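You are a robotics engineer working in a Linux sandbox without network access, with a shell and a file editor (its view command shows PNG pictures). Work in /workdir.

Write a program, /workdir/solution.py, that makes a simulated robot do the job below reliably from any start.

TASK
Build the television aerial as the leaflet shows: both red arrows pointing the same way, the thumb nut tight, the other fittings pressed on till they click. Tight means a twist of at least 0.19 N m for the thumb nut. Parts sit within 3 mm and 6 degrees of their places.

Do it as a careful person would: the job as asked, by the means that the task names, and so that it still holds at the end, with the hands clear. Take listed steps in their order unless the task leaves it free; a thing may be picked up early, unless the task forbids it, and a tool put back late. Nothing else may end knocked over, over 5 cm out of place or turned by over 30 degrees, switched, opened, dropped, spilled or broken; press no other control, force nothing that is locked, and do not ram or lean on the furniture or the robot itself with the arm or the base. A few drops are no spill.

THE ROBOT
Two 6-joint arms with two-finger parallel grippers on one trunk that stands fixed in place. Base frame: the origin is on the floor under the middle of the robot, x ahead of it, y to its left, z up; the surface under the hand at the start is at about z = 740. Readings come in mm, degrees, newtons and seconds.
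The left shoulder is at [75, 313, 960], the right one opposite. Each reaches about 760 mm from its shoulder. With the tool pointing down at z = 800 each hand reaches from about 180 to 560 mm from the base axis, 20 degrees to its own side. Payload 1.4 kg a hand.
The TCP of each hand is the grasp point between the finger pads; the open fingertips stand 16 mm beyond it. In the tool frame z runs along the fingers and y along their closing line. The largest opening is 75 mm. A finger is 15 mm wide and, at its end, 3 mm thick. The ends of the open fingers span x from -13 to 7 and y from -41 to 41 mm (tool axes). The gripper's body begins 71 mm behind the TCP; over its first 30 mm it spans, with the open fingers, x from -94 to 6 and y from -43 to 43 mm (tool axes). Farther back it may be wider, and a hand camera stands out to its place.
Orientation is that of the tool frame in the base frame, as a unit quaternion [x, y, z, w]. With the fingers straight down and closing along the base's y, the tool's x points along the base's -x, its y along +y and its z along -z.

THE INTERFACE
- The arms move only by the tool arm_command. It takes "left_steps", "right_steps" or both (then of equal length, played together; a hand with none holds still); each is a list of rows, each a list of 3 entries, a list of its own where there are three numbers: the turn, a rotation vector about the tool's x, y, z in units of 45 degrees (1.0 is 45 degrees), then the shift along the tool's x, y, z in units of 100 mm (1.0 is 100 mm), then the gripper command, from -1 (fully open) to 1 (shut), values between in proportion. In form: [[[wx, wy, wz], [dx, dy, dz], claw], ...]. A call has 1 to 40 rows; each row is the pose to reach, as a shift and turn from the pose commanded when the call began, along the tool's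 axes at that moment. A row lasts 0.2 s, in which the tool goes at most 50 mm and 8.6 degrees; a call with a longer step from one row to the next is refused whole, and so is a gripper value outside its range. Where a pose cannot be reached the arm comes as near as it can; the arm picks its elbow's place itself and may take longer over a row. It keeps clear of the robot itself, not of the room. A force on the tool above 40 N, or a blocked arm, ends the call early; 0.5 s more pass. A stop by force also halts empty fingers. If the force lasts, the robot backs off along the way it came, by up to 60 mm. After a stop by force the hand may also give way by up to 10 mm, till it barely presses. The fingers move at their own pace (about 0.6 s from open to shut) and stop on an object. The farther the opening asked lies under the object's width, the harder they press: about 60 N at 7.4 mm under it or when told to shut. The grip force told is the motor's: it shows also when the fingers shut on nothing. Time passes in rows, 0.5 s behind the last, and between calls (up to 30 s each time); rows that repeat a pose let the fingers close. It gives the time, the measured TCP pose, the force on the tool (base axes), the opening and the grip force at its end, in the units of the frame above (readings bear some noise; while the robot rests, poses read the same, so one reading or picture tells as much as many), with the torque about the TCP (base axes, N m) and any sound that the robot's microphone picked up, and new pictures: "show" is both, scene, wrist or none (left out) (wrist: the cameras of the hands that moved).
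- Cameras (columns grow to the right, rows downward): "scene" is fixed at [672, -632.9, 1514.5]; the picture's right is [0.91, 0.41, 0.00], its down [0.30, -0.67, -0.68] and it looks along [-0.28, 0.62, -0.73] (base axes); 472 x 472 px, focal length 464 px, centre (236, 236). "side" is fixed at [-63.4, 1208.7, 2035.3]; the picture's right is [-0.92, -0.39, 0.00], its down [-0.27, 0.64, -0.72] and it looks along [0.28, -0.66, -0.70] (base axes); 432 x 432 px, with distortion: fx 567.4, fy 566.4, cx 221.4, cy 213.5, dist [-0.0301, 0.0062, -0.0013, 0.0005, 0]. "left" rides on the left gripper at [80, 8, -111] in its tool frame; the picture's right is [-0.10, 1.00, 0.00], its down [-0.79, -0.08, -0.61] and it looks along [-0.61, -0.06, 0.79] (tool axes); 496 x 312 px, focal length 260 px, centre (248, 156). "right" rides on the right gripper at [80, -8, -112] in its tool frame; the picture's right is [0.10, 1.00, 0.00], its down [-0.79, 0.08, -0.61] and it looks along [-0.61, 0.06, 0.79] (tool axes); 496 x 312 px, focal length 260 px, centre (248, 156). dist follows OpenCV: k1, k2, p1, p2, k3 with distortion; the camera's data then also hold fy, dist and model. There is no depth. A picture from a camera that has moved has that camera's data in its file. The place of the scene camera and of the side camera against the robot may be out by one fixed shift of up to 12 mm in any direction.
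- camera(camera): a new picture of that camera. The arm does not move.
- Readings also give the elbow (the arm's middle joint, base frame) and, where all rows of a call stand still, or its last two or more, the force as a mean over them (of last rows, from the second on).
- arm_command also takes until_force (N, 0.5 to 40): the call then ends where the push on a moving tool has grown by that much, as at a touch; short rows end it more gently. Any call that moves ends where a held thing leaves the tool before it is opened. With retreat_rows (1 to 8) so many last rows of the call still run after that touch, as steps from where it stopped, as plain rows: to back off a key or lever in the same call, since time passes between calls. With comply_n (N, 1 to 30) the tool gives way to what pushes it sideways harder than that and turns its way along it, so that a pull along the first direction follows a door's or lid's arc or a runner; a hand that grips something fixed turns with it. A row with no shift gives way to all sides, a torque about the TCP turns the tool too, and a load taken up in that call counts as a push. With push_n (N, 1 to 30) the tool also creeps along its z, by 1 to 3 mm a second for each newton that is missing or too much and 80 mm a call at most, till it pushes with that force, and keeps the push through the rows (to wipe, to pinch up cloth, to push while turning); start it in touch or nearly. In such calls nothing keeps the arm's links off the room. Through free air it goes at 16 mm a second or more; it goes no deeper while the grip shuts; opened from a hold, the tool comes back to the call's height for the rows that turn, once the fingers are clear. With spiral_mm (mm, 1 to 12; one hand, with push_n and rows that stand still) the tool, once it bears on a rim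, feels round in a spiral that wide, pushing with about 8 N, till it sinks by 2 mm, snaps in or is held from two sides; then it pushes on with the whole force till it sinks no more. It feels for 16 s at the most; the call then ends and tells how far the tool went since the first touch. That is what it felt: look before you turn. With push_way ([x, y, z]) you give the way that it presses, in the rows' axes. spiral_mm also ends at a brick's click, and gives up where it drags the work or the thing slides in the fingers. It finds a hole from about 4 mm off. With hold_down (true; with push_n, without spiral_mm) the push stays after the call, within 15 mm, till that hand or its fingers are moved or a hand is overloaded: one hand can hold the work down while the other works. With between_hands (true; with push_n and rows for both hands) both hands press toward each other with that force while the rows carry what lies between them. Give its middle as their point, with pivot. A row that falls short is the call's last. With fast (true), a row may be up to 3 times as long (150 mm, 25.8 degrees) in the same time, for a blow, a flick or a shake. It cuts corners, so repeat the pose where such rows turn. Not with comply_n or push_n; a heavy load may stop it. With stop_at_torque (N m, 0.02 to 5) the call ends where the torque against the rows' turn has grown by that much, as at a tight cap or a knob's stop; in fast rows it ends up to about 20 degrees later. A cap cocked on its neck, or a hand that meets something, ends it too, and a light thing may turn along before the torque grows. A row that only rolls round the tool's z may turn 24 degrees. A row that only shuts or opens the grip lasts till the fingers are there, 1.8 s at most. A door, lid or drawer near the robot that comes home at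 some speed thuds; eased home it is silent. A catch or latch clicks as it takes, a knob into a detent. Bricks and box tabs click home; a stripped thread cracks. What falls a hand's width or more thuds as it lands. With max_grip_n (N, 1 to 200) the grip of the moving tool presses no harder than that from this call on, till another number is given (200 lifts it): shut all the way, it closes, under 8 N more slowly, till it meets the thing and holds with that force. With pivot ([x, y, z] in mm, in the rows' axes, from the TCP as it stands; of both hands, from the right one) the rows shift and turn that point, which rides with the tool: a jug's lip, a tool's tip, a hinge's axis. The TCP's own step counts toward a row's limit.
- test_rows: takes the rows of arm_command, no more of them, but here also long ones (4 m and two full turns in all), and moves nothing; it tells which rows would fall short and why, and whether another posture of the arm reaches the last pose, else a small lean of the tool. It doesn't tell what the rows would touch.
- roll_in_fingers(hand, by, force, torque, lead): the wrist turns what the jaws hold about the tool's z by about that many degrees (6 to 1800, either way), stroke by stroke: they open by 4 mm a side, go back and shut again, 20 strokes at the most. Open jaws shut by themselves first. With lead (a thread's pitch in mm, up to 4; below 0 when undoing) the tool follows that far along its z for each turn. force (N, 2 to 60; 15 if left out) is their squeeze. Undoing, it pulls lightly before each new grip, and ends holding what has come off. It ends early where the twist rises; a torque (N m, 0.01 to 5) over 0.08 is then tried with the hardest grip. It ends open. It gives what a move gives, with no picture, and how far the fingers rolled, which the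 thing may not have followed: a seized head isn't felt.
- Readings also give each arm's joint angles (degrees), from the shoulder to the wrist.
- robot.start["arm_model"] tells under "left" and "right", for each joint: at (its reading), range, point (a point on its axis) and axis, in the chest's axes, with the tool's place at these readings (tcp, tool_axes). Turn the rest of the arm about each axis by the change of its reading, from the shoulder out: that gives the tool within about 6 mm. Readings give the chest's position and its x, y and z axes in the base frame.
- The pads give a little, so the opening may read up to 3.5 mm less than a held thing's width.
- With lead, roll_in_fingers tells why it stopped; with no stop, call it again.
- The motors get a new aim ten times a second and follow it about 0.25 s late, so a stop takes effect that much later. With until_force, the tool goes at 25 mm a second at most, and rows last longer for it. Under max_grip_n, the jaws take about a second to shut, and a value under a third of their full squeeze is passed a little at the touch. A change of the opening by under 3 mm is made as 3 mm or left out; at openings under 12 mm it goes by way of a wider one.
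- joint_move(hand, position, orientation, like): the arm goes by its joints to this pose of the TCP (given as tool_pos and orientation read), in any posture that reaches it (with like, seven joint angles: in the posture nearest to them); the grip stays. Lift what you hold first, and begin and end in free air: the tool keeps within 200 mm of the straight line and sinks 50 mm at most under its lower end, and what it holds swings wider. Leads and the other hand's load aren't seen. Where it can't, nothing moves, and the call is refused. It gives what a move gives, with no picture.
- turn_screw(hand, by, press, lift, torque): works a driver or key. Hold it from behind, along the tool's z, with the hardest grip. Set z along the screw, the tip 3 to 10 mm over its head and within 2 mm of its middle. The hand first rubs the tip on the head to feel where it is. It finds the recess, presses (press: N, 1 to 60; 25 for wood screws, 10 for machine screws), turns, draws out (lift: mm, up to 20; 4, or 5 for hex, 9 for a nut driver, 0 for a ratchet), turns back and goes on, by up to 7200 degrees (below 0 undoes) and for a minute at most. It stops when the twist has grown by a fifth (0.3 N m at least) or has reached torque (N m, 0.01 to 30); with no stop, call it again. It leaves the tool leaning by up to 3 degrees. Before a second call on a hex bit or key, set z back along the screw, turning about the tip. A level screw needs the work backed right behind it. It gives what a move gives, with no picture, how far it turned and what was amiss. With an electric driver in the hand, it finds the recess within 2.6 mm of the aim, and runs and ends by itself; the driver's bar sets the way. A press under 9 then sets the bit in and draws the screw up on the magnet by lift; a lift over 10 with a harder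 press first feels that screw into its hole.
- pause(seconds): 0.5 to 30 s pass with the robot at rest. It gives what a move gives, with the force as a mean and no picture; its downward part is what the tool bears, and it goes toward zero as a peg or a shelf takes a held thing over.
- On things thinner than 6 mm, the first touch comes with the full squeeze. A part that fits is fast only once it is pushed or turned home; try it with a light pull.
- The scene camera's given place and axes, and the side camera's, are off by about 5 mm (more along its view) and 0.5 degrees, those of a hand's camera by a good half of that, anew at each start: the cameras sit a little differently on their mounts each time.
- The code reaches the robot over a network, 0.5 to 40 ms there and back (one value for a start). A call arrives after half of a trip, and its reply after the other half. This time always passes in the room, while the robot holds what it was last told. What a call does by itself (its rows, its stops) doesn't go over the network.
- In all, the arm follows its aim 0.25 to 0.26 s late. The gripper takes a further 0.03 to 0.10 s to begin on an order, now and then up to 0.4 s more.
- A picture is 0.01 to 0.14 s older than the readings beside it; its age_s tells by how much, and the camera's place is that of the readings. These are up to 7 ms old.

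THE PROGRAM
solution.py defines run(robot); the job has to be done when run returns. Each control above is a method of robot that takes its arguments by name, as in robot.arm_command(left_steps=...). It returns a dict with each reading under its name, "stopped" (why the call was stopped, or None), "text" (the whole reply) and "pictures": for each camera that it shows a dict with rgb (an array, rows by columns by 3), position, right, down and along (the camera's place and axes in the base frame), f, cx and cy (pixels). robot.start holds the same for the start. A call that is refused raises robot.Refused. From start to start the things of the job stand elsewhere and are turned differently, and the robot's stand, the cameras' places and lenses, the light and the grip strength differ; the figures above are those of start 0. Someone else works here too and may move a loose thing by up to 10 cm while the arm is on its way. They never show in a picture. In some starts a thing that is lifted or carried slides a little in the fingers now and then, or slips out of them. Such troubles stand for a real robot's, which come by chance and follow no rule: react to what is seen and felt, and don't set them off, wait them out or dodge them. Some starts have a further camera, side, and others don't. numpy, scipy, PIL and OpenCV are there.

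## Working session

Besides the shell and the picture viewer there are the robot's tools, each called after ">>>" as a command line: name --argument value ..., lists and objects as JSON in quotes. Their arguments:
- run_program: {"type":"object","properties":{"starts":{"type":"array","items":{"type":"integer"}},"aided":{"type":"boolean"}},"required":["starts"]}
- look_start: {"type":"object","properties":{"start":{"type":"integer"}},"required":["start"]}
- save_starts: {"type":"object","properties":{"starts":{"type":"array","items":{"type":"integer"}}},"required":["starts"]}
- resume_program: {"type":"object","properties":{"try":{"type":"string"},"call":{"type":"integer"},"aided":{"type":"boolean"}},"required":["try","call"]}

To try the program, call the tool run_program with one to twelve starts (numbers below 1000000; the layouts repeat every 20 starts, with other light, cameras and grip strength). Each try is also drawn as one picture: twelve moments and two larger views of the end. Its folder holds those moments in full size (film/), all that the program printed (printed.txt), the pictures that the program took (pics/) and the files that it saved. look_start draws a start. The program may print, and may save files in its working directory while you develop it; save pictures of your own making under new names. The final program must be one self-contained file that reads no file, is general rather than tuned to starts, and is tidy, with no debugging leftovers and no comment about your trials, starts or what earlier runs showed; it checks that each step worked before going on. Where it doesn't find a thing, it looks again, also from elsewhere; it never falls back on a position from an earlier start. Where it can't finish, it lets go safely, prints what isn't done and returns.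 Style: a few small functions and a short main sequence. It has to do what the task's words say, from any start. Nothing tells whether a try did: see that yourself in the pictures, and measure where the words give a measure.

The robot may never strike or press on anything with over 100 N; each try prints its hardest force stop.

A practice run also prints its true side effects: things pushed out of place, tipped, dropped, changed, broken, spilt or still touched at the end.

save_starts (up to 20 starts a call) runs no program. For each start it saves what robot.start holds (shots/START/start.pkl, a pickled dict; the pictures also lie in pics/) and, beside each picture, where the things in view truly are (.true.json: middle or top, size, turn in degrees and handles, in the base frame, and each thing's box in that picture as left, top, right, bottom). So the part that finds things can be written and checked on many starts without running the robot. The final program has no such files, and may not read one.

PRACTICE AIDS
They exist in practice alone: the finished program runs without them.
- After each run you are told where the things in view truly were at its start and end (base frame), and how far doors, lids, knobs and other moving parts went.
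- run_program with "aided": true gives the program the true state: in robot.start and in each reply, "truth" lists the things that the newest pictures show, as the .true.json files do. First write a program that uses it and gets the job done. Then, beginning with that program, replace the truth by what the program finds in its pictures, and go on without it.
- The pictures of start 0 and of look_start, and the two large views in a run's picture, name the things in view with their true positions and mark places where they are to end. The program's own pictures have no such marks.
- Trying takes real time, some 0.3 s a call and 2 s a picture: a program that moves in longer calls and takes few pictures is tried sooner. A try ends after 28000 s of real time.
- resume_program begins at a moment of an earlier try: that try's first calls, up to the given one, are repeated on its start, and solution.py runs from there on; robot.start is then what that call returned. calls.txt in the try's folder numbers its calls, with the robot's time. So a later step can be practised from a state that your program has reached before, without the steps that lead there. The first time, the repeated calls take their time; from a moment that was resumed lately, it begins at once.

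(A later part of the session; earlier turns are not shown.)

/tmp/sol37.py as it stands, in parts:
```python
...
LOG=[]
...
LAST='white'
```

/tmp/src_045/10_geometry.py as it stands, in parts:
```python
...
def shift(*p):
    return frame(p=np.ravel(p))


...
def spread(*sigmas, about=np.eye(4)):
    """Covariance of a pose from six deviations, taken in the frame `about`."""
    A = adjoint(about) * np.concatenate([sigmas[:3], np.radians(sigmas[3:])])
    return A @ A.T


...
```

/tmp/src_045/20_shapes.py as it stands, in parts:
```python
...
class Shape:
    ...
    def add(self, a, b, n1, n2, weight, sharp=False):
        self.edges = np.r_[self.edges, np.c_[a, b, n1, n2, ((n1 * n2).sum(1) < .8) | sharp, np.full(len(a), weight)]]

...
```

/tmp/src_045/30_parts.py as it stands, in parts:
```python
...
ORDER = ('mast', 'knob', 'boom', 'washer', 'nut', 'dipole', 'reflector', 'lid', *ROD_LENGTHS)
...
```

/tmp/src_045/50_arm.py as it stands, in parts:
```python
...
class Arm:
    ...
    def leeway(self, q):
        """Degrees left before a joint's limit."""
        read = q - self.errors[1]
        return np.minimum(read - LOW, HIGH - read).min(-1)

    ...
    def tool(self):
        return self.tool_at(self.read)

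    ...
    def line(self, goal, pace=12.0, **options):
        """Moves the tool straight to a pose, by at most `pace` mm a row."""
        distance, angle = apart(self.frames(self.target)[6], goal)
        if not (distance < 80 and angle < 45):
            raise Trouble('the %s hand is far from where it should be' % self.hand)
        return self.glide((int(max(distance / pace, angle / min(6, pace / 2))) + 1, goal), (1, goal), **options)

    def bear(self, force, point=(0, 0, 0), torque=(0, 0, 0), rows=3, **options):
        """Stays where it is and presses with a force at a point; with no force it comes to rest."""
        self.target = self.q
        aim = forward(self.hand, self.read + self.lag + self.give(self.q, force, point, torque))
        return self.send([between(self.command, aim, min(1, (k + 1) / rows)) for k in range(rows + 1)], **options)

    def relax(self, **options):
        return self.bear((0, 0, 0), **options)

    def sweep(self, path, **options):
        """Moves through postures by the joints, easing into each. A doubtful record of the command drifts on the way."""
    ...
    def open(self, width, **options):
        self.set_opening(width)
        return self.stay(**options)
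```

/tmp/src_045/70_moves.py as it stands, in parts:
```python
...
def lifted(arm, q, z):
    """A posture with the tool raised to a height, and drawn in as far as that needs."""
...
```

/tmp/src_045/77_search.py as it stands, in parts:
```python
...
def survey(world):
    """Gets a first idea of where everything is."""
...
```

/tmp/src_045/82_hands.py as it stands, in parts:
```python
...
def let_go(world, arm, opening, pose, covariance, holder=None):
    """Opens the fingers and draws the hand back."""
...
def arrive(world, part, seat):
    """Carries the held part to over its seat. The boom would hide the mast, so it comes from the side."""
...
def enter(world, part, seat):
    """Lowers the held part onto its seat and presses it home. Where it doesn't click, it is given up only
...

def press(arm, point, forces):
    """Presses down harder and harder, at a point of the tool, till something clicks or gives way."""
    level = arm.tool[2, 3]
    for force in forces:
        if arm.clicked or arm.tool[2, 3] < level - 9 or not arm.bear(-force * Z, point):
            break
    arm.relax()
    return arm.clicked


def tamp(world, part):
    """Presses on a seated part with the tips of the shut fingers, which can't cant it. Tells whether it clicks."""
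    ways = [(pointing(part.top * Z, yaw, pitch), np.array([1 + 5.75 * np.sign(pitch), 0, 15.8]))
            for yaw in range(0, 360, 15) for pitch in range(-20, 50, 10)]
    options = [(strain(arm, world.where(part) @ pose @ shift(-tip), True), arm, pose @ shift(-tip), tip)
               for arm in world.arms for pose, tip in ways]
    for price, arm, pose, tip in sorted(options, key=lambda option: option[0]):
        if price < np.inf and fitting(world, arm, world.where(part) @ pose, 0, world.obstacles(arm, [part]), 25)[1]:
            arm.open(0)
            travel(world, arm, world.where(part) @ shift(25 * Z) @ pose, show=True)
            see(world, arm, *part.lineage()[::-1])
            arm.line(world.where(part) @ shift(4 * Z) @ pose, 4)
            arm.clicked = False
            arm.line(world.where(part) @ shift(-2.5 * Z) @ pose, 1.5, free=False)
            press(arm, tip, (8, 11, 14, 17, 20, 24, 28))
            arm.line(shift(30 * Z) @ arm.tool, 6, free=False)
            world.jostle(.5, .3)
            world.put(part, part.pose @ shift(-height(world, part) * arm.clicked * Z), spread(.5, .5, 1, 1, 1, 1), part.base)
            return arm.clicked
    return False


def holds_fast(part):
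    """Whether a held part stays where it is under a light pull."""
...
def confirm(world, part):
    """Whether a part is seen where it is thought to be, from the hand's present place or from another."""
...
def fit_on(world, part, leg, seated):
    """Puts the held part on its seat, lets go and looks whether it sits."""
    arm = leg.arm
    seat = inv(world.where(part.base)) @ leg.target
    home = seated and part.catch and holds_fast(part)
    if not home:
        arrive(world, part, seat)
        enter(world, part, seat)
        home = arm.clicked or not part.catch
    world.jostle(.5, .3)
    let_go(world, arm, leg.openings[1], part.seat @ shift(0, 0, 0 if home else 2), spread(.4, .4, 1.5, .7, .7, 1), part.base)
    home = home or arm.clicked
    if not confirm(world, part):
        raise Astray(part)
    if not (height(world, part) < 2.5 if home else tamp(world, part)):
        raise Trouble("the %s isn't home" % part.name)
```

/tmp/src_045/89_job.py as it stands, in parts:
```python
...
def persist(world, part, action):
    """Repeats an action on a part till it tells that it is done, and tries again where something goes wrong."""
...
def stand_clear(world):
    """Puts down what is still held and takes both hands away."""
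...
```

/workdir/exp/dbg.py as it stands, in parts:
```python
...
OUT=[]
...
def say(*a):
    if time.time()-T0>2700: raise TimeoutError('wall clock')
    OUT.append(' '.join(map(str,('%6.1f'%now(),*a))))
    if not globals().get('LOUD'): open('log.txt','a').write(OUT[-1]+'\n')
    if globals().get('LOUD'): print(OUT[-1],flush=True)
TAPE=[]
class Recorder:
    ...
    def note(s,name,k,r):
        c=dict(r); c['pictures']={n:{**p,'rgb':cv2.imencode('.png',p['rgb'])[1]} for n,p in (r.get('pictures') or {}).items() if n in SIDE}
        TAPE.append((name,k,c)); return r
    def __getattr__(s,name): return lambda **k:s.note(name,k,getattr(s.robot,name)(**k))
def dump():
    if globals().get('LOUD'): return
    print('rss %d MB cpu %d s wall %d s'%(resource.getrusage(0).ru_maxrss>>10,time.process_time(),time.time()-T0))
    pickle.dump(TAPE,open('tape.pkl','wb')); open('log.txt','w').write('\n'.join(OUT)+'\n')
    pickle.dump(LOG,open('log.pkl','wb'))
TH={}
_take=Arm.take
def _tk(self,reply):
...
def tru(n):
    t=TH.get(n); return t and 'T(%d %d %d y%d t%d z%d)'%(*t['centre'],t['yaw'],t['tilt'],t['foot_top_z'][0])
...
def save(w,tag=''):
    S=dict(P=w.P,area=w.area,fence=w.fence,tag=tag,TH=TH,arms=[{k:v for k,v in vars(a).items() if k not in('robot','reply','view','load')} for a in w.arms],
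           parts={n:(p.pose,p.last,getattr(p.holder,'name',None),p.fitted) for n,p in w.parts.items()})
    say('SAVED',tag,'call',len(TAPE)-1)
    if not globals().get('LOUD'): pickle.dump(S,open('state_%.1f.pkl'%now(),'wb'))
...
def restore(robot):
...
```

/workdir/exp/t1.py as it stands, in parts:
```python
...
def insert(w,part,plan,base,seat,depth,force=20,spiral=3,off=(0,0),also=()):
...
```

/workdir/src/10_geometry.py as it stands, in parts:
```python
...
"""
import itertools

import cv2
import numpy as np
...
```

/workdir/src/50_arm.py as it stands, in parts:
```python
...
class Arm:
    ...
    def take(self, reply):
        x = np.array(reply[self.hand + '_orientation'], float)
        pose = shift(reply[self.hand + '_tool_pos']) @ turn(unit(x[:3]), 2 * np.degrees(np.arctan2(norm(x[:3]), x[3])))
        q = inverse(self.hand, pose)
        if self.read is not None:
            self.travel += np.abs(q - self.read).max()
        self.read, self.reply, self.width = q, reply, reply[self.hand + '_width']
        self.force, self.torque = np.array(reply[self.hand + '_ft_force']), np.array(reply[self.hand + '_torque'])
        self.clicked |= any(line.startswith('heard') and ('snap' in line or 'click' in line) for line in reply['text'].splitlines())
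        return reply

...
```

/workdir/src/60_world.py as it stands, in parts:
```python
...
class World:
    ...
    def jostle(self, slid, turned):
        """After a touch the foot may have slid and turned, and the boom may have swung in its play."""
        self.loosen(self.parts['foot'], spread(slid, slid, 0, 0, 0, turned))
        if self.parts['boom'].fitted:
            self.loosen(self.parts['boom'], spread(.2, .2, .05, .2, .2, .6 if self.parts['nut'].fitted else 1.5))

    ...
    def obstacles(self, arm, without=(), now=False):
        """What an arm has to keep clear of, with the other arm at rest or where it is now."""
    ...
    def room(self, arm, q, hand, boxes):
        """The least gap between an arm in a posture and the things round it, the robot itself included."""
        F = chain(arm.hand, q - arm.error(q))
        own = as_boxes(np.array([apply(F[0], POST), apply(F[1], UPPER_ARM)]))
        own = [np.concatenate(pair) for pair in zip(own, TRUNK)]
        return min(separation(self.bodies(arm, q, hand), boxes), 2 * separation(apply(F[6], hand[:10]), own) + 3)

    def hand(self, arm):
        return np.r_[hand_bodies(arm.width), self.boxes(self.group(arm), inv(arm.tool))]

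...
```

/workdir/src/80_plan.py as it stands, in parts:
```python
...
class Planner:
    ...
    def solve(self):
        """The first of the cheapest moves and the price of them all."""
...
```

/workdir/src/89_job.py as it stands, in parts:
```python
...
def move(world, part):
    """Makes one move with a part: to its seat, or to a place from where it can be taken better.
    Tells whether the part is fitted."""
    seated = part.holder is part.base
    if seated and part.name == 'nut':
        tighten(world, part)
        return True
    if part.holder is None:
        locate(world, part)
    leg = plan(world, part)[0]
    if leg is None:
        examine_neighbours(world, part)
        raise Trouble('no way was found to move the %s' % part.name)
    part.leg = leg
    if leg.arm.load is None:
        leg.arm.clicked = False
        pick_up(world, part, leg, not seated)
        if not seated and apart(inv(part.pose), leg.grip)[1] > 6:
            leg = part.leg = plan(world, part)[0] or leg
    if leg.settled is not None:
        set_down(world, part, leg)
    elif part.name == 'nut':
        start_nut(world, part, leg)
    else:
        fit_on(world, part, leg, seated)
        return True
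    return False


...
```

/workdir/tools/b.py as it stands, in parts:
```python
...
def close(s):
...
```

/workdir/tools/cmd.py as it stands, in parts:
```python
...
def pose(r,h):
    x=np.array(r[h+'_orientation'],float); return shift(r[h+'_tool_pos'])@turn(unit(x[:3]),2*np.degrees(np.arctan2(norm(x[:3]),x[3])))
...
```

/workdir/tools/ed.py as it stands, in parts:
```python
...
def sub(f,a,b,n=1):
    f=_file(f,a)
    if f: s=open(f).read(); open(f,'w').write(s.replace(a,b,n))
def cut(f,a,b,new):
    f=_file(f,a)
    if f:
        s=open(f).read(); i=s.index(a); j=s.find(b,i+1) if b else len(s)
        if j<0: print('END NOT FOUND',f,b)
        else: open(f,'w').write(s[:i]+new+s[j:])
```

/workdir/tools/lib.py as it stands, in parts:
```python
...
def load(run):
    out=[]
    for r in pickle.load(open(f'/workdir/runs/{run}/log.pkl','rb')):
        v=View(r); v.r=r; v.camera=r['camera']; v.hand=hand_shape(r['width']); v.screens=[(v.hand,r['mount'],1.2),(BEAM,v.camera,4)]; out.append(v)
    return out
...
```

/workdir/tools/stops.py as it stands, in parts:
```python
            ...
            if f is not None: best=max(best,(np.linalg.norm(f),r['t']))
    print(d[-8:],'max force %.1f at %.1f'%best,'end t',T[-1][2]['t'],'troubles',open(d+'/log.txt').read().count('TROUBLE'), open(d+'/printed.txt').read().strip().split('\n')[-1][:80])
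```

```bash
cd /workdir && grep -H -A1 "tamped" runs/*/log.txt | grep -v "^--" | sed 's/runs\///; s/\/log.txt//; s/  */ /g' | cut -c1-150 | head -40; python - <<'E'
import pickle,glob,collections
T=pickle.load(open('/workdir/runs/044_start35/tape.pkl','rb'))
print([r['t'] for n,k,r in T if 'heard' in r.get('text','')])
for n,k,r in T:
    if 858<r.get('t',0)<873: print(r['t'],[(t['name'][-6:],*t['foot_top_z'],t['tilt']) for t in r.get('truth') or [] if t['centre'][2]>770])
E
grep SITS runs/044_start35/log.txt | cut -c1-90 | head -8
```

```text
044_start26: 759.1 tamped True [-0.12 -0.14 0. -1.26 0.09 -0.24] T(358 -59 897 y-115 t0 z890)
044_start26- 759.1 SITS lid(355 -58 897 y65 t1) T(358 -59 897 y-115 t0 z890) [-0.12 -0.14 0. -1.26 0.09 -0.24]
044_start35: 872.2 tamped True [-0.07 0.32 -0. -0.19 0.4 0.27] T(471 -115 898 y-96 t0 z891)
044_start35- 872.2 SITS lid(474 -113 897 y84 t1) T(471 -115 898 y-96 t0 z891) [-0.07 0.32 -0. -0.19 0.4 0.27]
044_start37: 206.6 tamped True [-0.12 0.09 0. -0.17 0.12 0. ] T(435 -67 776 y62 t0 z768)
044_start37- 206.6 SITS knob(424 -64 776 y66 t0) T(435 -67 776 y62 t0 z768) [-0.12 0.09 0. -0.17 0.12 0. ]
044_start37: 817.4 tamped True [-0.23 -0.1 0. 0.4 0.3 -0.14] T(390 -119 897 y-118 t0 z890)
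044_start37- 817.4 SITS lid(385 -120 896 y65 t1) T(390 -119 897 y-118 t0 z890) [-0.23 -0.1 0. 0.4 0.3 -0.14]
045_start29: 225.0 tamped True [ 0.1 -0.23 0. 0.31 0.25 -0. ] T(332 -76 776 y17 t0 z768)
045_start29- 225.0 SITS knob(327 -78 777 y55 t1) T(332 -76 776 y17 t0 z768) [ 0.1 -0.23 0. 0.31 0.25 -0. ]
045_start30: 222.8 tamped True [ 0.17 -0.14 0. 0.26 0.21 -0. ] T(426 -23 776 y-175 t0 z768)
045_start30- 222.8 SITS knob(424 -28 776 y126 t1) T(426 -23 776 y-175 t0 z768) [ 0.17 -0.14 0. 0.26 0.21 -0. ]
045_start30: 817.3 tamped True [-0.14 0.27 -0. -0.08 0.97 -0.7 ] T(453 -85 897 y127 t0 z890)
045_start30- 817.3 SITS lid(455 -90 896 y126 t1) T(453 -85 897 y127 t0 z890) [-0.14 0.27 -0. -0.08 0.97 -0.7 ]
045_start31: 147.8 tamped True [-0.18 0. 0. -0.13 -0.32 -0.07] T(476 138 815 y-88 t0 z748)
045_start31- 147.8 SITS mast(474 142 815 y-87 t0) T(476 138 815 y-88 t0 z748) [-0.18 0. 0. -0.13 -0.32 -0.07]
045_start31: 815.7 tamped True [-0.04 0.48 -0. 0.3 -0.04 0.19] T(436 -88 897 y77 t0 z890)
045_start31- 815.7 SITS lid(436 -86 897 y78 t1) T(436 -88 897 y77 t0 z890) [-0.04 0.48 -0. 0.3 -0.04 0.19]
045_start36: 204.0 tamped True [-0.09 0.07 0. -0.47 -0.24 -0. ] T(433 -29 776 y-172 t0 z768)
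045_start36- 204.0 SITS knob(435 -35 776 y67 t0) T(433 -29 776 y-172 t0 z768) [-0.09 0.07 0. -0.47 -0.24 -0. ]
045_start36: 741.9 tamped True [-0.03 0.08 -0. -0.35 0.45 -0.85] T(396 -85 897 y-112 t0 z890)
045_start36- 741.9 SITS lid(397 -91 898 y67 t1) T(396 -85 897 y-112 t0 z890) [-0.03 0.08 -0. -0.35 0.45 -0.85]
045_start39: 865.1 tamped True [-0.44 -0.24 0. -0.68 0.49 -0.5 ] T(267 -72 897 y-128 t0 z890)
045_start39- 865.1 SITS lid(268 -76 898 y52 t1) T(267 -72 897 y-128 t0 z890) [-0.44 -0.24 0. -0.68 0.49 -0.5 ]
046_start40: 219.7 tamped True [ 0.13 -0.05 0. 0. 0.1 -0. ] T(437 -44 776 y-129 t0 z768)
046_start40- 219.7 SITS knob(432 -44 776 y64 t1) T(437 -44 776 y-129 t0 z768) [ 0.13 -0.05 0. 0. 0.1 -0. ]
046_start41: 213.4 tamped True [ 0.18 -0.28 0. -0.01 0.64 0. ] T(496 -39 776 y140 t0 z768)
046_start41- 213.4 SITS knob(493 -39 776 y79 t1) T(496 -39 776 y140 t0 z768) [ 0.18 -0.28 0. -0.01 0.64 0. ]
046_start47: 255.5 tamped True [-0. 0.3 0. -0.19 0.08 0. ] T(457 -35 776 y-4 t0 z768)
046_start47- 255.5 SITS knob(453 -30 776 y103 t0) T(457 -35 776 y-4 t0 z768) [-0. 0.3 0. -0.19 0.08 0. ]
046_start47:1394.5 tamped False [ 0.08 -0.22 1.19 -0.46 0.69 0.58] T(403 135 883 y103 t0 z871)
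046_start47-1394.5 TROUBLE the blue isn't home blue(399 139 884 y103 t0) T(403 135 883 y103 t0 z871)
046_start54: 115.7 tamped True [ 0.12 -0.02 0. 0.23 0.25 0.16] T(493 110 815 y-70 t0 z748)
046_start54- 115.7 SITS mast(492 107 814 y109 t0) T(493 110 815 y-70 t0 z748) [ 0.12 -0.02 0. 0.23 0.25 0.16]
046_start54: 212.2 tamped True [ 0.23 -0.19 0. 0.43 0.35 -0. ] T(471 -37 776 y-48 t0 z768)
046_start54- 212.2 SITS knob(466 -41 776 y79 t1) T(471 -37 776 y-48 t0 z768) [ 0.23 -0.19 0. 0.43 0.35 -0. ]
[174.5, 261.8, 766.1, 806.7, 868.9, 1001.6, 1120.2, 1162.8, 1510.4, 1620.1, 1658.4, 1776.4]
859.3 [('l boom', 858.0, 877.0, 0), ('washer', 870.0, 875.0, 0), ('l mast', 748.0, 882.0, 0), ('n knob', 768.0, 784.0, 0), ('mb nut', 875.0, 889.0, 0), ('r grid', 870.0, 968.0, 0), ('dipole', 870.0, 894.0, 0), ('le lid', 891.0, 904.0, 0)]
860.8 [('l boom', 858.0, 877.0, 0), ('washer', 870.0, 875.0, 0), ('l mast', 748.0, 882.0, 0), ('n knob', 768.0, 784.0, 0), ('mb nut', 875.0, 889.0, 0), ('r grid', 870.0, 968.0, 0), ('dipole', 870.0, 894.0, 0), ('le lid', 891.0, 904.0, 0)]
865.0 [('l boom', 858.0, 877.0, 0), ('washer', 870.0, 875.0, 0), ('l mast', 748.0, 882.0, 0), ('n knob', 768.0, 784.0, 0), ('mb nut', 875.0, 889.0, 0), ('r grid', 870.0, 968.0, 0), ('dipole', 870.0, 894.0, 0), ('le lid', 891.0, 904.0, 0)]
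867.2 [('l boom', 858.0, 877.0, 0), ('washer', 870.0, 875.0, 0), ('l mast', 748.0, 882.0, 0), ('n knob', 768.0, 784.0, 0), ('mb nut', 875.0, 889.0, 0), ('r grid', 870.0, 968.0, 0), ('dipole', 870.0, 894.0, 0), ('le lid', 891.0, 904.0, 0)]
868.9 [('l boom', 858.0, 877.0, 0), ('washer', 870.0, 875.0, 0), ('l mast', 748.0, 882.0, 0), ('n knob', 768.0, 784.0, 0), ('mb nut', 875.0, 889.0, 0), ('r grid', 870.0, 968.0, 0), ('dipole', 870.0, 894.0, 0), ('le lid', 891.0, 904.0, 0)]
870.2 [('l boom', 858.0, 877.0, 0), ('washer', 870.0, 875.0, 0), ('l mast', 748.0, 882.0, 0), ('n knob', 768.0, 784.0, 0), ('mb nut', 875.0, 889.0, 0), ('r grid', 870.0, 968.0, 0), ('dipole', 870.0, 894.0, 0), ('le lid', 891.0, 904.0, 0)]
872.2 [('l boom', 858.0, 877.0, 0), ('washer', 870.0, 875.0, 0), ('l mast', 748.0, 882.0, 0), ('n knob', 768.0, 784.0, 0), ('mb nut', 875.0, 889.0, 0), ('r grid', 870.0, 968.0, 0), ('dipole', 870.0, 894.0, 0), ('le lid', 891.0, 904.0, 0)]
 178.8 SITS mast(565 55 816 y74 t1) T(563 53 815 y-106 t0 z748) [ 0.05  0.05  1.    0.08  
 266.0 SITS knob(493 -48 777 y81 t1) T(492 -51 776 y-46 t0 z768) [-0.01 -0.09  0.52 -0.17 
 394.9 SITS boom(490 19 868 y82 t1) T(487 15 868 y82 t0 z858) [ 0.03 -0.1   0.31 -0.17 -0.
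 432.5 SITS washer(490 16 872 y82 t2) T(487 12 873 y-36 t0 z870) [-0.32 -0.2  -0.02 -0.13 
 770.5 SITS dipole(474 -113 881 y83 t1) T(471 -115 882 y-97 t0 z870) [-0.22 -0.12 -0.08  0
 811.0 SITS reflector(469 -164 919 y83 t1) T(465 -165 919 y83 t0 z870) [ 0.14  0.04  1.44 
 872.2 SITS lid(474 -113 897 y84 t1) T(471 -115 898 y-96 t0 z891) [-0.07  0.32 -0.   -0.19
1005.8 SITS red(480 -67 881 y84 t1) T(477 -70 882 y-97 t0 z870) [-0.39 -0.1  -0.68 -0.03  
```

```bash
cd /workdir && python - <<'E'
exec(open('/workdir/tools/ed.py').read())
sub('50',"""        self.clicked |= any(line.startswith('heard') and ('snap' in line or 'click' in line) for line in reply['text'].splitlines())
""","""        for sound in re.findall('snap|click|pop', ''.join(re.findall('^heard.*', reply['text'], re.M))):
            self.clicked = sound != 'pop'
""")
sub('10',"import itertools\n","import itertools\nimport re\n")
cut('82','def press(','def tamp(','''def press(arm, point, forces):
    """Presses down harder and harder, at a point of the tool, till something clicks or gives way.
    A click at the first touch doesn't show that the catch holds, so a firm push follows it."""
    level, firm = arm.tool[2, 3], 17 * arm.clicked
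    for force in forces:
        if arm.clicked and force > firm or arm.tool[2, 3] < level - 9 or not arm.bear(-force * Z, point):
            break
    arm.relax()
    return arm.clicked


''')
cut('82',"    home = seated and part.catch and holds_fast(part)","    if not confirm(world, part):",'''    arm.clicked = seated and part.catch and holds_fast(part)
    if not arm.clicked:
        arrive(world, part, seat)
        enter(world, part, seat)
    world.jostle(.5, .3)
    proud = part.catch and not arm.clicked
    let_go(world, arm, leg.openings[1], part.seat @ shift(2 * proud * Z), spread(.4, .4, 1.5, .7, .7, 1), part.base)
    home = arm.clicked or not part.catch
''')
sub('89',"        leg.arm.clicked = False\n","")
E
sed -n '/^def fit_on/,$p' src/82_hands.py; cat src/84_foot.py
```

```text
def fit_on(world, part, leg, seated):
    """Puts the held part on its seat, lets go and looks whether it sits."""
    arm = leg.arm
    seat = inv(world.where(part.base)) @ leg.target
    arm.clicked = seated and part.catch and holds_fast(part)
    if not arm.clicked:
        arrive(world, part, seat)
        enter(world, part, seat)
    world.jostle(.5, .3)
    proud = part.catch and not arm.clicked
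    let_go(world, arm, leg.openings[1], part.seat @ shift(2 * proud * Z), spread(.4, .4, 1.5, .7, .7, 1), part.base)
    home = arm.clicked or not part.catch
    if not confirm(world, part):
        raise Astray(part)
    if not (height(world, part) < 2.5 if home else tamp(world, part)):
        raise Trouble("the %s isn't home" % part.name)


# ---------------------------------------------------------------- bringing the foot within reach

LIFT = 10.0
TRAIL = (9, 9, 2.5)
HOPELESS = 1e4
FOOT_OUTLINE = np.array([between(shift(a), shift(b), t)[:3, 3] * size for size in (1, .7, .35)
                         for a, b in zip(rect(204, 124, 0, r=32), np.roll(rect(204, 124, 0, r=32), -1, 0))
                         for t in np.arange(0, 1, 9 / max(norm(b - a), 9))])


def standing(places):
    """Poses on the table from rows of x, y and turn."""
    x, y, yaw = np.moveaxis(places, -1, 0)
    c, s, o = np.cos(np.radians(yaw)), np.sin(np.radians(yaw)), 0 * x
    return np.moveaxis(np.array([[c, -s, o, x], [s, c, o, y], [o, o, o + 1, o + TABLE], [o, o, o, o + 1]]), (0, 1), (-2, -1))


def foot_room(floor, places):
    poses = standing(places)
    return floor.room(FOOT_OUTLINE @ np.swapaxes(poses[..., :3, :3], -1, -2) + poses[..., None, :3, 3]).min(-1)


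def foot_price(world, places):
    """How ill some places of the foot suit the arms in the steps that are to come."""
    total = 0
    for part in world.parts.values():
        if part.seat is None or part.fitted:
            continue
        ways = [way for way in part.ways if way[0][2, 2] < -.7 and way[1] == part.ways[0][1]]
        holds = part.turns[:, None] @ np.array([way[0] for way in ways])
        seats = (standing(places) @ part.place())[:, None, None] @ holds
        options = []
        for arm in world.arms:
            leave, take = strain(arm, seats, part.catch), LEG + 20
            if part.pose is not None and part.pose[2, 2] > .7:
                take = np.minimum(strain(arm, part.pose @ holds).min(0), take)
            elif (part.name in ROD_LENGTHS) == (arm.hand == 'left'):
                take = 0
            if part.name == 'nut':
                take = take + 250 / ((leave < np.inf).sum(1) + 1e-3)
            options.append((leave.min(1) + take + [way[2] for way in ways]).min(1))
        total += np.minimum(np.min(options, 0), 400)
    return total


def foot_path(floor, start, goal):
    """Places along which the foot can be slid: straight to a spot with room, round, and straight on."""
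    paths = []
    for x, y, turns in itertools.product(np.arange(-20, 201, 20), np.arange(-120, 121, 20), (0, -1)):
        swing = (goal[2] - start[2]) % 360 + 360 * turns
        via, end = goal[:2] + (x, y), start[2] + swing
        corners = np.array([start, [*via, start[2]], [*via, end], [*goal[:2], end]])
        paths.append(np.concatenate([np.linspace(a, b, 16) for a, b in zip(corners, corners[1:])]))
        if not x and not y:
            paths.append(np.linspace(start, corners[-1], 48))
    paths = np.array(paths)
    room = np.array([foot_room(floor, path) for path in paths])
    need = np.minimum(22, np.minimum(room[:, :1] + np.arange(48), room[:, -1:] + np.arange(48)[::-1]) - 3)
    steps = np.diff(paths, axis=1)
    price = (norm(steps).sum(1) + (np.abs(steps[..., 2]) * paths[:, 1:, 0]).sum(1) / 150
             + 40 * np.maximum(0, need - room).max(1))
    path = paths[price.argmin()]
    along = np.r_[0, np.cumsum(norm(np.diff(path, axis=0) * (1, 1, 2)))]
    return np.transpose([np.interp(np.linspace(0, along[-1], int(along[-1] / 8) + 2), along, column) for column in path.T])


def plan_slide(world, path):
    """The arm and the grip on the mast that take the foot farthest along a path, and how far that is."""
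    foot, mast = world.parts['foot'], world.parts['mast']
    ways = [(M @ grip, width, price) for grip, width, price in mast.ways for M in mast.turns if grip[2, 2] < -.4]
    G = (standing(path) @ mast.pose)[:, None] @ np.array([way[0] for way in ways])
    options = []
    for arm in world.arms:
        prices, jumps = strain(arm, G), np.abs(np.diff(arm.solve(G), axis=0)).max(-1) > 30
        prices[1:][jumps] = np.inf
        prices = np.maximum.accumulate(prices) + [way[2] for way in ways] - 5 * np.arange(len(path))[:, None]
        prices[-1] -= 40
        options += [(prices[:, k].min(), arm, k, prices[:, k].argmin()) for k in range(len(ways))]
    best = (np.inf, None)
    for price, arm, k, end in sorted(options, key=lambda option: option[0]):
        if price >= best[0] or not end:
            continue
        if separation(apply(ways[k][0], hand_bodies(ways[k][1], 7)[REST_OF_HAND]), as_boxes(mast.shape.boxes)) < 1:
            continue
        boxes = world.obstacles(arm, world.group(foot))
        extra, opening = fitting(world, arm, G[0, k], ways[k][1], world.obstacles(arm, [mast]), 0)
        if opening:
            for n in [*range(3, end, 3), end]:
                if fitting(world, arm, G[n, k], ways[k][1], boxes, 0)[0] > 20:
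                    price, end = price + 5 * (end - n + 3) + 40, n - 3
                    break
        if opening and end > 0 and price + extra < best[0]:
            best = (price + extra, (arm, *ways[k][:2], opening, end))
    return best[1]


def slide_foot(world, path, arm, grip, width, opening):
    """Slides the foot along a path by the mast, with most of its weight on the hand."""
    foot, mast = world.parts['foot'], world.parts['mast']
    grasp(world, arm, mast, grip, width, opening)
    hold, centre = inv(foot.pose) @ arm.tool, apply(inv(arm.tool), world.middle(mast))
    arm.bear(LIFT * Z, centre, rows=5)
    ahead = path + unit(np.gradient(path, axis=0)) * TRAIL
    poses = standing(np.r_[ahead, ahead[-1:], ahead[-1:]]) @ inv(standing(path[0])) @ foot.pose
    arm.follow(arm.solve(poses @ hold), free=False, push=LIFT * Z, point=centre)
    arm.bear(-2 * Z, centre, rows=5)
    arm.relax()
    pose = arm.tool @ inv(hold)
    pose = shift(*pose[:2, 3], foot.pose[2, 3]) @ turn(Z, yaw_of(pose) - yaw_of(foot.pose)) @ frame(foot.pose[:3, :3])
    world.put(foot, pose, spread(5, 5, .7, .3, .3, 3))
    foot.last = world.middle(foot)
    arm.open(opening)
    arm.line(arm.tool @ shift(0, 0, -BACK_OFF), 8, free=False, show=True)
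    see(world, arm, foot, mast)


def rehearse(world, place, enough):
    """The price of all the moves that are to come, with the foot at a place."""
    before, total = world.snapshot(), 0
    world.parts['foot'].pose = standing(place)
    for part in map(world.parts.get, ORDER):
        if not part.fitted and part.pose is not None and total < enough:
            total += min(plan(world, part)[1], HOPELESS)
        part.pose, part.holder = part.seat, part.base
    world.go_back(before)
    return total


def choose_place(world, floor, here):
    """The place for the foot from which the rest of the job is easiest; it may be the present one."""
    places = np.array(list(itertools.product(np.arange(290, 540, 10), np.arange(-80, 170, 15), np.arange(42, 139, 12))), float)
    places = np.r_[[here], places[foot_room(floor, places) > 14]]
    extras = np.r_[-40, 4 * np.maximum(0, 24 - foot_room(floor, places[1:]))]
    prices, best, chosen = foot_price(world, places) + extras, np.inf, here
    for count in range(16):
        k = prices.argmin()
        if prices[k] == np.inf or count >= 4 and best < HOPELESS:
            break
        total = rehearse(world, places[k], best - extras[k]) + extras[k] + foot_price(world, places[k:k + 1])[0] / 2
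        if total < best:
            best, chosen = total, places[k]
        prices[1:][norm((places[1:] - places[k]) * (1, 1, 2)) < 45] = prices[k] = np.inf
    return chosen


def bring_foot(world, foot):
    """Moves the foot near, and turns it so that each end of the boom comes to the arm that has its parts."""
    boom = world.parts['boom']
    boxes = world.boxes([part for part in world.known() if foot not in part.lineage()])
    floor = Floor(world, np.r_[boxes, apply(boom.pose, [cuboid((-40, -24, 0), (40, 24, 9))])], (45, 0))
    goal = None
    for _ in range(4):
        here = np.array([*foot.pose[:2, 3], yaw_of(foot.pose)])
        goal = choose_place(world, floor, here) if goal is None else goal
        path = foot_path(floor, here, goal)
        way = None if np.less(apart(standing(here), standing(goal)), (18, 7)).all() else plan_slide(world, path)
        if way is None:
            break
        slide_foot(world, path[:way[-1] + 1], *way[:-1])
    return True
```

```bash
cd /workdir && for f in runs/0[2-4]*_*/log.txt; do awk -v f=$f '/  hold /{n++} /has slipped/{print f,$1,"lift",n,$4,$(NF-5),$(NF-4),$(NF-3),$(NF-1)}' $f; done | sed 's/runs\///; s/\/log.txt//'; ./seg 46 "SAVED reflector" "SAVED lid" 140
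```

```text
036_start20 358.8 lift 8 boom T(376 158 749 t0
036_start21 300.3 lift 7 boom T(408 231 749 t0
036_start24 1750.7 lift 19 white T(420 348 760 t0
037_start20 832.3 lift 10 lid T(420 -330 754 t0
037_start26 777.2 lift 8 reflector T(420 -199 800 t8
039_start26 889.7 lift 12 yellow T(369 426 758 t103
039_start27 668.0 lift 7 dipole T(471 -423 760 t0
039_start33 290.0 lift 4 boom T(323 -66 751 t90
044_start36 840.6 lift 8 lid T(390 -280 772 t90
045_start36 879.0 lift 11 yellow T(434 481 764 t90
046_start46 720.4 lift 9 lid T(369 -233 754 t0
 703.4 examine True lid(374 -234 754 y55 t1) T(376 -234 754 y-124 t0 z748) #92 q0.65 lead4.11 odds0.0 n2
 703.4 plan lid right final 47.8 [63.8 63.8] [10 23 131 12 -14 -44] [37 18 99 46 -10 -27] cpu0.2
 707.2 see #93 foot0.78 lid0.64
 708.6 see #94 foot0.81 lid0.68
 713.0 hold 47.0 [0.3 0.2 0.7] [-1.07 -0 0.44 -0 0.19 0 ]
 715.5 load #95 foot0.78 lid0.60 [0.36 -0.05 -0.18 0.21 -1.42 0.01] 47.0
 719.0 ! right stopped in row 9 (right hand): the held thing left the tool; the commanded pose is now the measured one ['heard: thud'] False
 720.4 TROUBLE the lid has slipped lid(366 -251 987 y50 t1) T(369 -233 754 y-127 t0 z748)
 735.9 examine True lid(367 -233 754 y53 t1) T(369 -233 754 y-127 t0 z748) #98 q0.64 lead8.49 odds0.0 n2
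 735.9 plan lid right final 47.8 [63.8 63.8] [14 28 122 23 -6 -39] [39 26 87 58 -5 -26] cpu0.4
 743.9 see #99 foot0.67 lid0.75
 745.6 see #100 lid0.70
 749.8 hold 47.0 [0.2 0.1 0.6] [0.38 -0 0.73 -0 -0.05 0 ]
 752.3 load #101 foot0.65 lid0.52 [0.04 -0.03 -0.3 -0.12 -0.62 -0.11] 47.0
 763.0 load #102 foot0.76 boom0.84 dipo0.57 lid0.75 [0.03 -0.14 -0.36 -0.5 -0.28 -0.29] 47.0 E[0.7 -1.1 -0 ]
 764.8 load #103 foot0.79 boom0.83 dipo0.52 lid0.86 [0.09 -0.17 -0.45 -0.63 -0.31 -0.36] 47.0 E[-0.2 -1.1 -0.5]
 769.2 above [1.03 -0.22 0.41 -0.16 -0.1 -0.03] [-0.08 -0.05 0.16 0.05 -0.11 -0.1 ]
 775.8 ! right None ['heard: snap'] False [-3.1 -2.5 7.6] 47.0
 777.2 pressed True [-0.02 -0.57 -1.17 -0.37 0.03 0.2 ]
 777.2 entered [-0.02 -0.57 -1.17 -0.37 0.03 0.2 ] [-1.1 -0.8 -0.5]
 779.9 confirm True #104 foot0.80 boom0.85 dipo0.36 lid0.85 [-0.05 0.01 -1.01 -0.46 0.08 0.66]
 779.9 SITS lid(360 -61 896 y66 t1) T(360 -60 897 y-114 t0 z890) [-0.05 0.01 -1.01 -0.46 0.08 0.66]
```

```bash
cd /workdir && sed -n 1,111p src/70_moves.py; python - <<'E'
import pickle,glob
for d,t in (('037_start20',830.9),('039_start26',888.3),('039_start27',666.6),('044_start36',839.2),('045_start36',877.6),('046_start46',719.0),('039_start33',288.6),('037_start26',775.8)):
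    T=pickle.load(open('/workdir/runs/%s/tape.pkl'%d,'rb'))
    i=min(range(1,len(T)),key=lambda k:abs(T[k][2]['t']-t)); h='left' if 'left_steps' in T[i][1] else 'right'
    j=max(k for k in range(i) if k and h+'_steps' in T[k][1] and T[k][1][h+'_steps'][-1][2]==1 and T[k-1][2][h+'_gripper_force']<5)
    print(d,'grip',T[j][2]['t'],T[j][2][h+'_tool_pos'],'->',T[i][2]['t'],T[i][2][h+'_tool_pos'],str(T[i][2]['stopped'])[:18],len(T[i][1][h+'_steps']))
E
```

```text
# ---------------------------------------------------------------- getting about

def within_limits(arm, q):
    return np.clip(q, LOW + 5 + arm.errors[1], HIGH - 5 + arm.errors[1])


def lifted(arm, q, z):
    """A posture with the tool raised to a height, and drawn in as far as that needs."""
    G = arm.frames(q)[6]
    G[2, 3] = max(G[2, 3], z)
    inward = unit((shoulder(arm.hand) - G[:3, 3]) * [1, 1, 0])
    Q = arm.solve(np.array([shift(inward * d) @ G for d in range(0, 200, 10)]))
    return within_limits(arm, Q[np.argmax((Q[:, 2] > 40) & (Q[:, 3] < 88))])


def rest(hand):
    return inverse(hand, pointing((270, 420 * SIDE[hand], 1000), 25 * SIDE[hand], 10))


def stride(a, b):
    """Roughly how far the hand goes between two postures."""
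    return norm((b - a) * [8, 8, 6, 4, 3, 3])


def on_the_way(a, b):
    return np.linspace(a, b, int(stride(a, b) / 14) + 2)[1:]


def explore(arm, start, goal, clear):
    """A way through clear postures, if one is found by growing a tree from each end, at random and toward the other."""
    rng, trees = np.random.default_rng(0), ([[start]], [[goal]])
    for k in range(600):
        aim = within_limits(arm, rng.normal(trees[k % 2][rng.integers(len(trees[k % 2]))][-1], rng.choice([4, 15, 30])))
        for tree in trees[::(-1) ** k]:
            path = min(tree, key=lambda path: stride(path[-1], aim))
            postures = list(itertools.takewhile(clear, on_the_way(path[-1], aim)))
            if not postures:
                break
            tree.append(path + postures[-1:])
            aim = postures[-1]
        if stride(trees[0][-1][-1], trees[1][-1][-1]) < 1:
            path = trees[0][-1] + trees[1][-1][-2::-1]
            for n in range(len(path) - 2, 0, -1):
                if all(map(clear, on_the_way(path[n - 1], path[n + 1]))):
                    del path[n]
            return path
    return None


def route(world, arm, goal):
    """Postures that lead to the goal posture with room to spare."""
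    boxes, hand, start = world.obstacles(arm, now=True), world.hand(arm), arm.q
    ends = [world.room(arm, q, hand, boxes) for q in (start, goal)]

    def spare(q, wanted):
        room = world.room(arm, q, hand, boxes)
        need = min(wanted, ends[0] - 1 + stride(q, start) / 9, ends[1] - 1 + stride(q, goal) / 9)
        return min(room - need, 100 * (room - min(*ends, 6) + 1.5))

    def margin(path, enough):
        worst = FAR
        for q in np.random.default_rng(0).permutation(np.concatenate([on_the_way(a, b) for a, b in zip(path, path[1:])])):
            worst = min(worst, spare(q, 24))
            if worst < enough:
                break
        return worst

    heights = [forward(arm.hand, q)[2, 3] for q in (start, goal)]
    paths, detours = [[start, goal]], []
    for z in sorted([min(heights) + 30, *(max(heights) + np.array([0, 35, 70, 110, 160, 220]))]):
        up, down = lifted(arm, start, z), lifted(arm, goal, z)
        paths += [[start, up, goal], [start, down, goal], [start, up, down, goal]]
        detours.append([start, up, rest(arm.hand), down, goal])
    best, chosen = -25, None
    for path in paths + detours:
        value = margin(path, best)
        if value > best:
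            best, chosen = value, path
        if best >= 0:
            break
    if best < -12:
        chosen = explore(arm, start, goal, lambda q: spare(q, 16) > -2) or chosen or explore(arm, start, goal, lambda q: spare(q, 8) > -2)
    if chosen is None:
        raise Trouble('no free way for the %s arm' % arm.hand)
    return [q for k, q in enumerate(chosen) if k == 0 or np.abs(q - chosen[k - 1]).max() > .3 or k == len(chosen) - 1]


def go(world, arm, q, **options):
    """Takes an arm through free air to a posture."""
    for _ in range(3):
        if arm.sweep(route(world, arm, q), **options):
            return
        arm.rebase()
        if norm(arm.force) > 10:
            break
    raise Trouble('the %s arm was stopped on its way' % arm.hand)


def travel(world, arm, goal, **options):
    """Takes an arm to a posture or a tool pose, with the other arm out of the way."""
    for other in world.arms:
        if other is not arm and np.abs(other.q - rest(other.hand)).max() > 12:
            go(world, other, rest(other.hand))
    go(world, arm, arm.solve(goal) if goal.ndim == 2 else goal, **options)


def effort(arm, Q):
    return norm((Q - arm.q) * [1, 1, .7, .5, .5, .4])
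Traceback (most recent call last):
  File "<stdin>", line 4, in <module>
  File "<stdin>", line 4, in <lambda>
KeyError: 't'
```

```bash
cd /workdir && python - <<'E'
import pickle,glob
for d,t in (('037_start20',830.9),('039_start26',888.3),('039_start27',666.6),('044_start36',839.2),('045_start36',877.6),('046_start46',719.0),('039_start33',288.6),('037_start26',775.8)):
    T=[e for e in pickle.load(open('/workdir/runs/%s/tape.pkl'%d,'rb')) if 't' in e[2] and e[0]!='camera']
    i=min(range(1,len(T)),key=lambda k:abs(T[k][2]['t']-t)); h='left' if 'left_steps' in T[i][1] else 'right'
    j=max(k for k in range(i) if k and h+'_steps' in T[k][1] and T[k][1][h+'_steps'][-1][2]==1 and T[k-1][2][h+'_gripper_force']<5)
    print(d,'grip',T[j][2]['t'],T[j][2][h+'_tool_pos'],'->',T[i][2]['t'],T[i][2][h+'_tool_pos'],str(T[i][2]['stopped'])[:18],len(T[i][1][h+'_steps']))
E
```

```text
037_start20 grip 826.7 [390.8, -322.2, 770.8] -> 830.9 [418.7, -326.4, 949.3] stopped in row 6 ( 35
039_start26 grip 883.0 [292.9, 426.9, 765.7] -> 888.3 [314.7, 408.1, 945.8] stopped in row 8 ( 25
039_start27 grip 661.9 [468.3, -426.0, 770.7] -> 666.6 [467.2, -426.2, 942.1] stopped in row 6 ( 24
044_start36 grip 834.0 [368.8, -292.3, 766.2] -> 839.2 [416.5, -288.7, 943.5] stopped in row 6 ( 22
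045_start36 grip 873.1 [347.2, 442.4, 769.1] -> 877.6 [348.1, 442.8, 947.4] stopped in row 6 ( 24
046_start46 grip 713.0 [375.3, -232.3, 769.2] -> 719.0 [365.1, -249.9, 1002.5] stopped in row 9 ( 40
039_start33 grip 283.9 [338.6, -59.3, 758.7] -> 288.7 [340.5, -59.9, 886.2] stopped in row 4 ( 19
037_start26 grip 683.1 [518.3, -223.1, 847.8] -> 775.8 [434.5, -195.4, 854.7] None 18
```

```bash
cd /workdir && cat > exp/x4.py <<'E'
# drops every part once
DROPPED=set()
def drop(w,p):
    a=p.holder; seed=int(abs(w.parts['fittings board'].pose[0,3])*1000)%997
    if p.name in DROPPED or (p.name=='mast' and seed%2) or p.name in SKIP: return
    DROPPED.add(p.name)
    q=a.solve(shift(0,0,95-p.depth)@a.tool)
    if a.leeway(q)<0: q=lifted(a,a.q,a.tool[2,3]+95-p.depth)
    if w.room(a,q,w.hand(a),w.obstacles(a,now=True))<5: return
    a.sweep([a.q,q]); say('DROP',p.name,tru(p.name))
    a.load=None; a.open(a.width+5); a.load=p; a.open(0)
SKIP=()
_arrive,_setdown=arrive,set_down
def arrive(w,p,s): drop(w,p); return _arrive(w,p,s)
def run(robot):
    try:
        w,tag=restore(robot); K=w.parts
        steps=[('survey',lambda:survey(w))]+[(n,lambda n=n:persist(w,K[n],move)) for n in ORDER]; steps.insert(2,('foot',lambda:persist(w,K['foot'],bring_foot)))
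        names=[s[0] for s in steps]
        for n,f in steps[names.index(tag)+1 if tag else 0:names.index(LAST)+1]:
            try: f()
            except Trouble as e:
                say('FAILED',n,e,tru(n)); print('FAILED',n,e)
                if n in('survey','mast','foot','boom'): raise
                stand_clear(w)
                if n=='dipole': steps=[s for s in steps if s[0]!='lid']
            save(w,n)
        stand_clear(w)
    except Exception as e: globals()['T0']+=100; say(''.join(l for l in traceback.format_exc().splitlines(True) if '^^' not in l)); print(repr(e))
    finally: dump()
import builtins
def print(*a,**k):
    if a and a[0]!='Trying again:': builtins.print(*a,**k)
E
python - <<'E'
s=open('/workdir/exp/dbg.py').read()
s=s.replace('2700','6000')
s=s.replace("TAPE.append((name,k,c)); return r","TAPE.append(name); pickle.dump((name,k,c),TF); return r")
s=s.replace("TAPE=[]\n","TAPE=[]; TF=None if globals().get('LOUD') else open('tape.tmp','wb')\n")
s=s.replace("    pickle.dump(TAPE,open('tape.pkl','wb')); open('log.txt','w').write('\\n'.join(OUT)+'\\n')\n    pickle.dump(LOG,open('log.pkl','wb'))",
"    open('log.txt','w').write('\\n'.join(OUT)+'\\n'); pickle.dump(LOG,open('log.pkl','wb')); LOG.clear()\n    TF.close(); f=open('tape.tmp','rb'); pickle.dump([pickle.load(f) for _ in TAPE],open('tape.pkl','wb')); import os; os.remove('tape.tmp')")
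open('/workdir/exp/dbg.py','w').write(s)
E
sed -i "s/if n=='dipole': steps=.*/if n=='dipole': DROPPED.add('nolid')/; s/            try: f()/            try: n=='lid' and 'nolid' in DROPPED or f()/" exp/x4.py; grep -n "tape.tmp" exp/dbg.py | cut -c1-80; ./mk dbg r1 x4; df -h /workdir | tail -1
```

```text
17:TAPE=[]; TF=None if globals().get('LOUD') else open('tape.tmp','wb')
28:    TF.close(); f=open('tape.tmp','rb'); pickle.dump([pickle.load(f) for _ in
/dev/vda        252G  8.1G   74G  10% /
```

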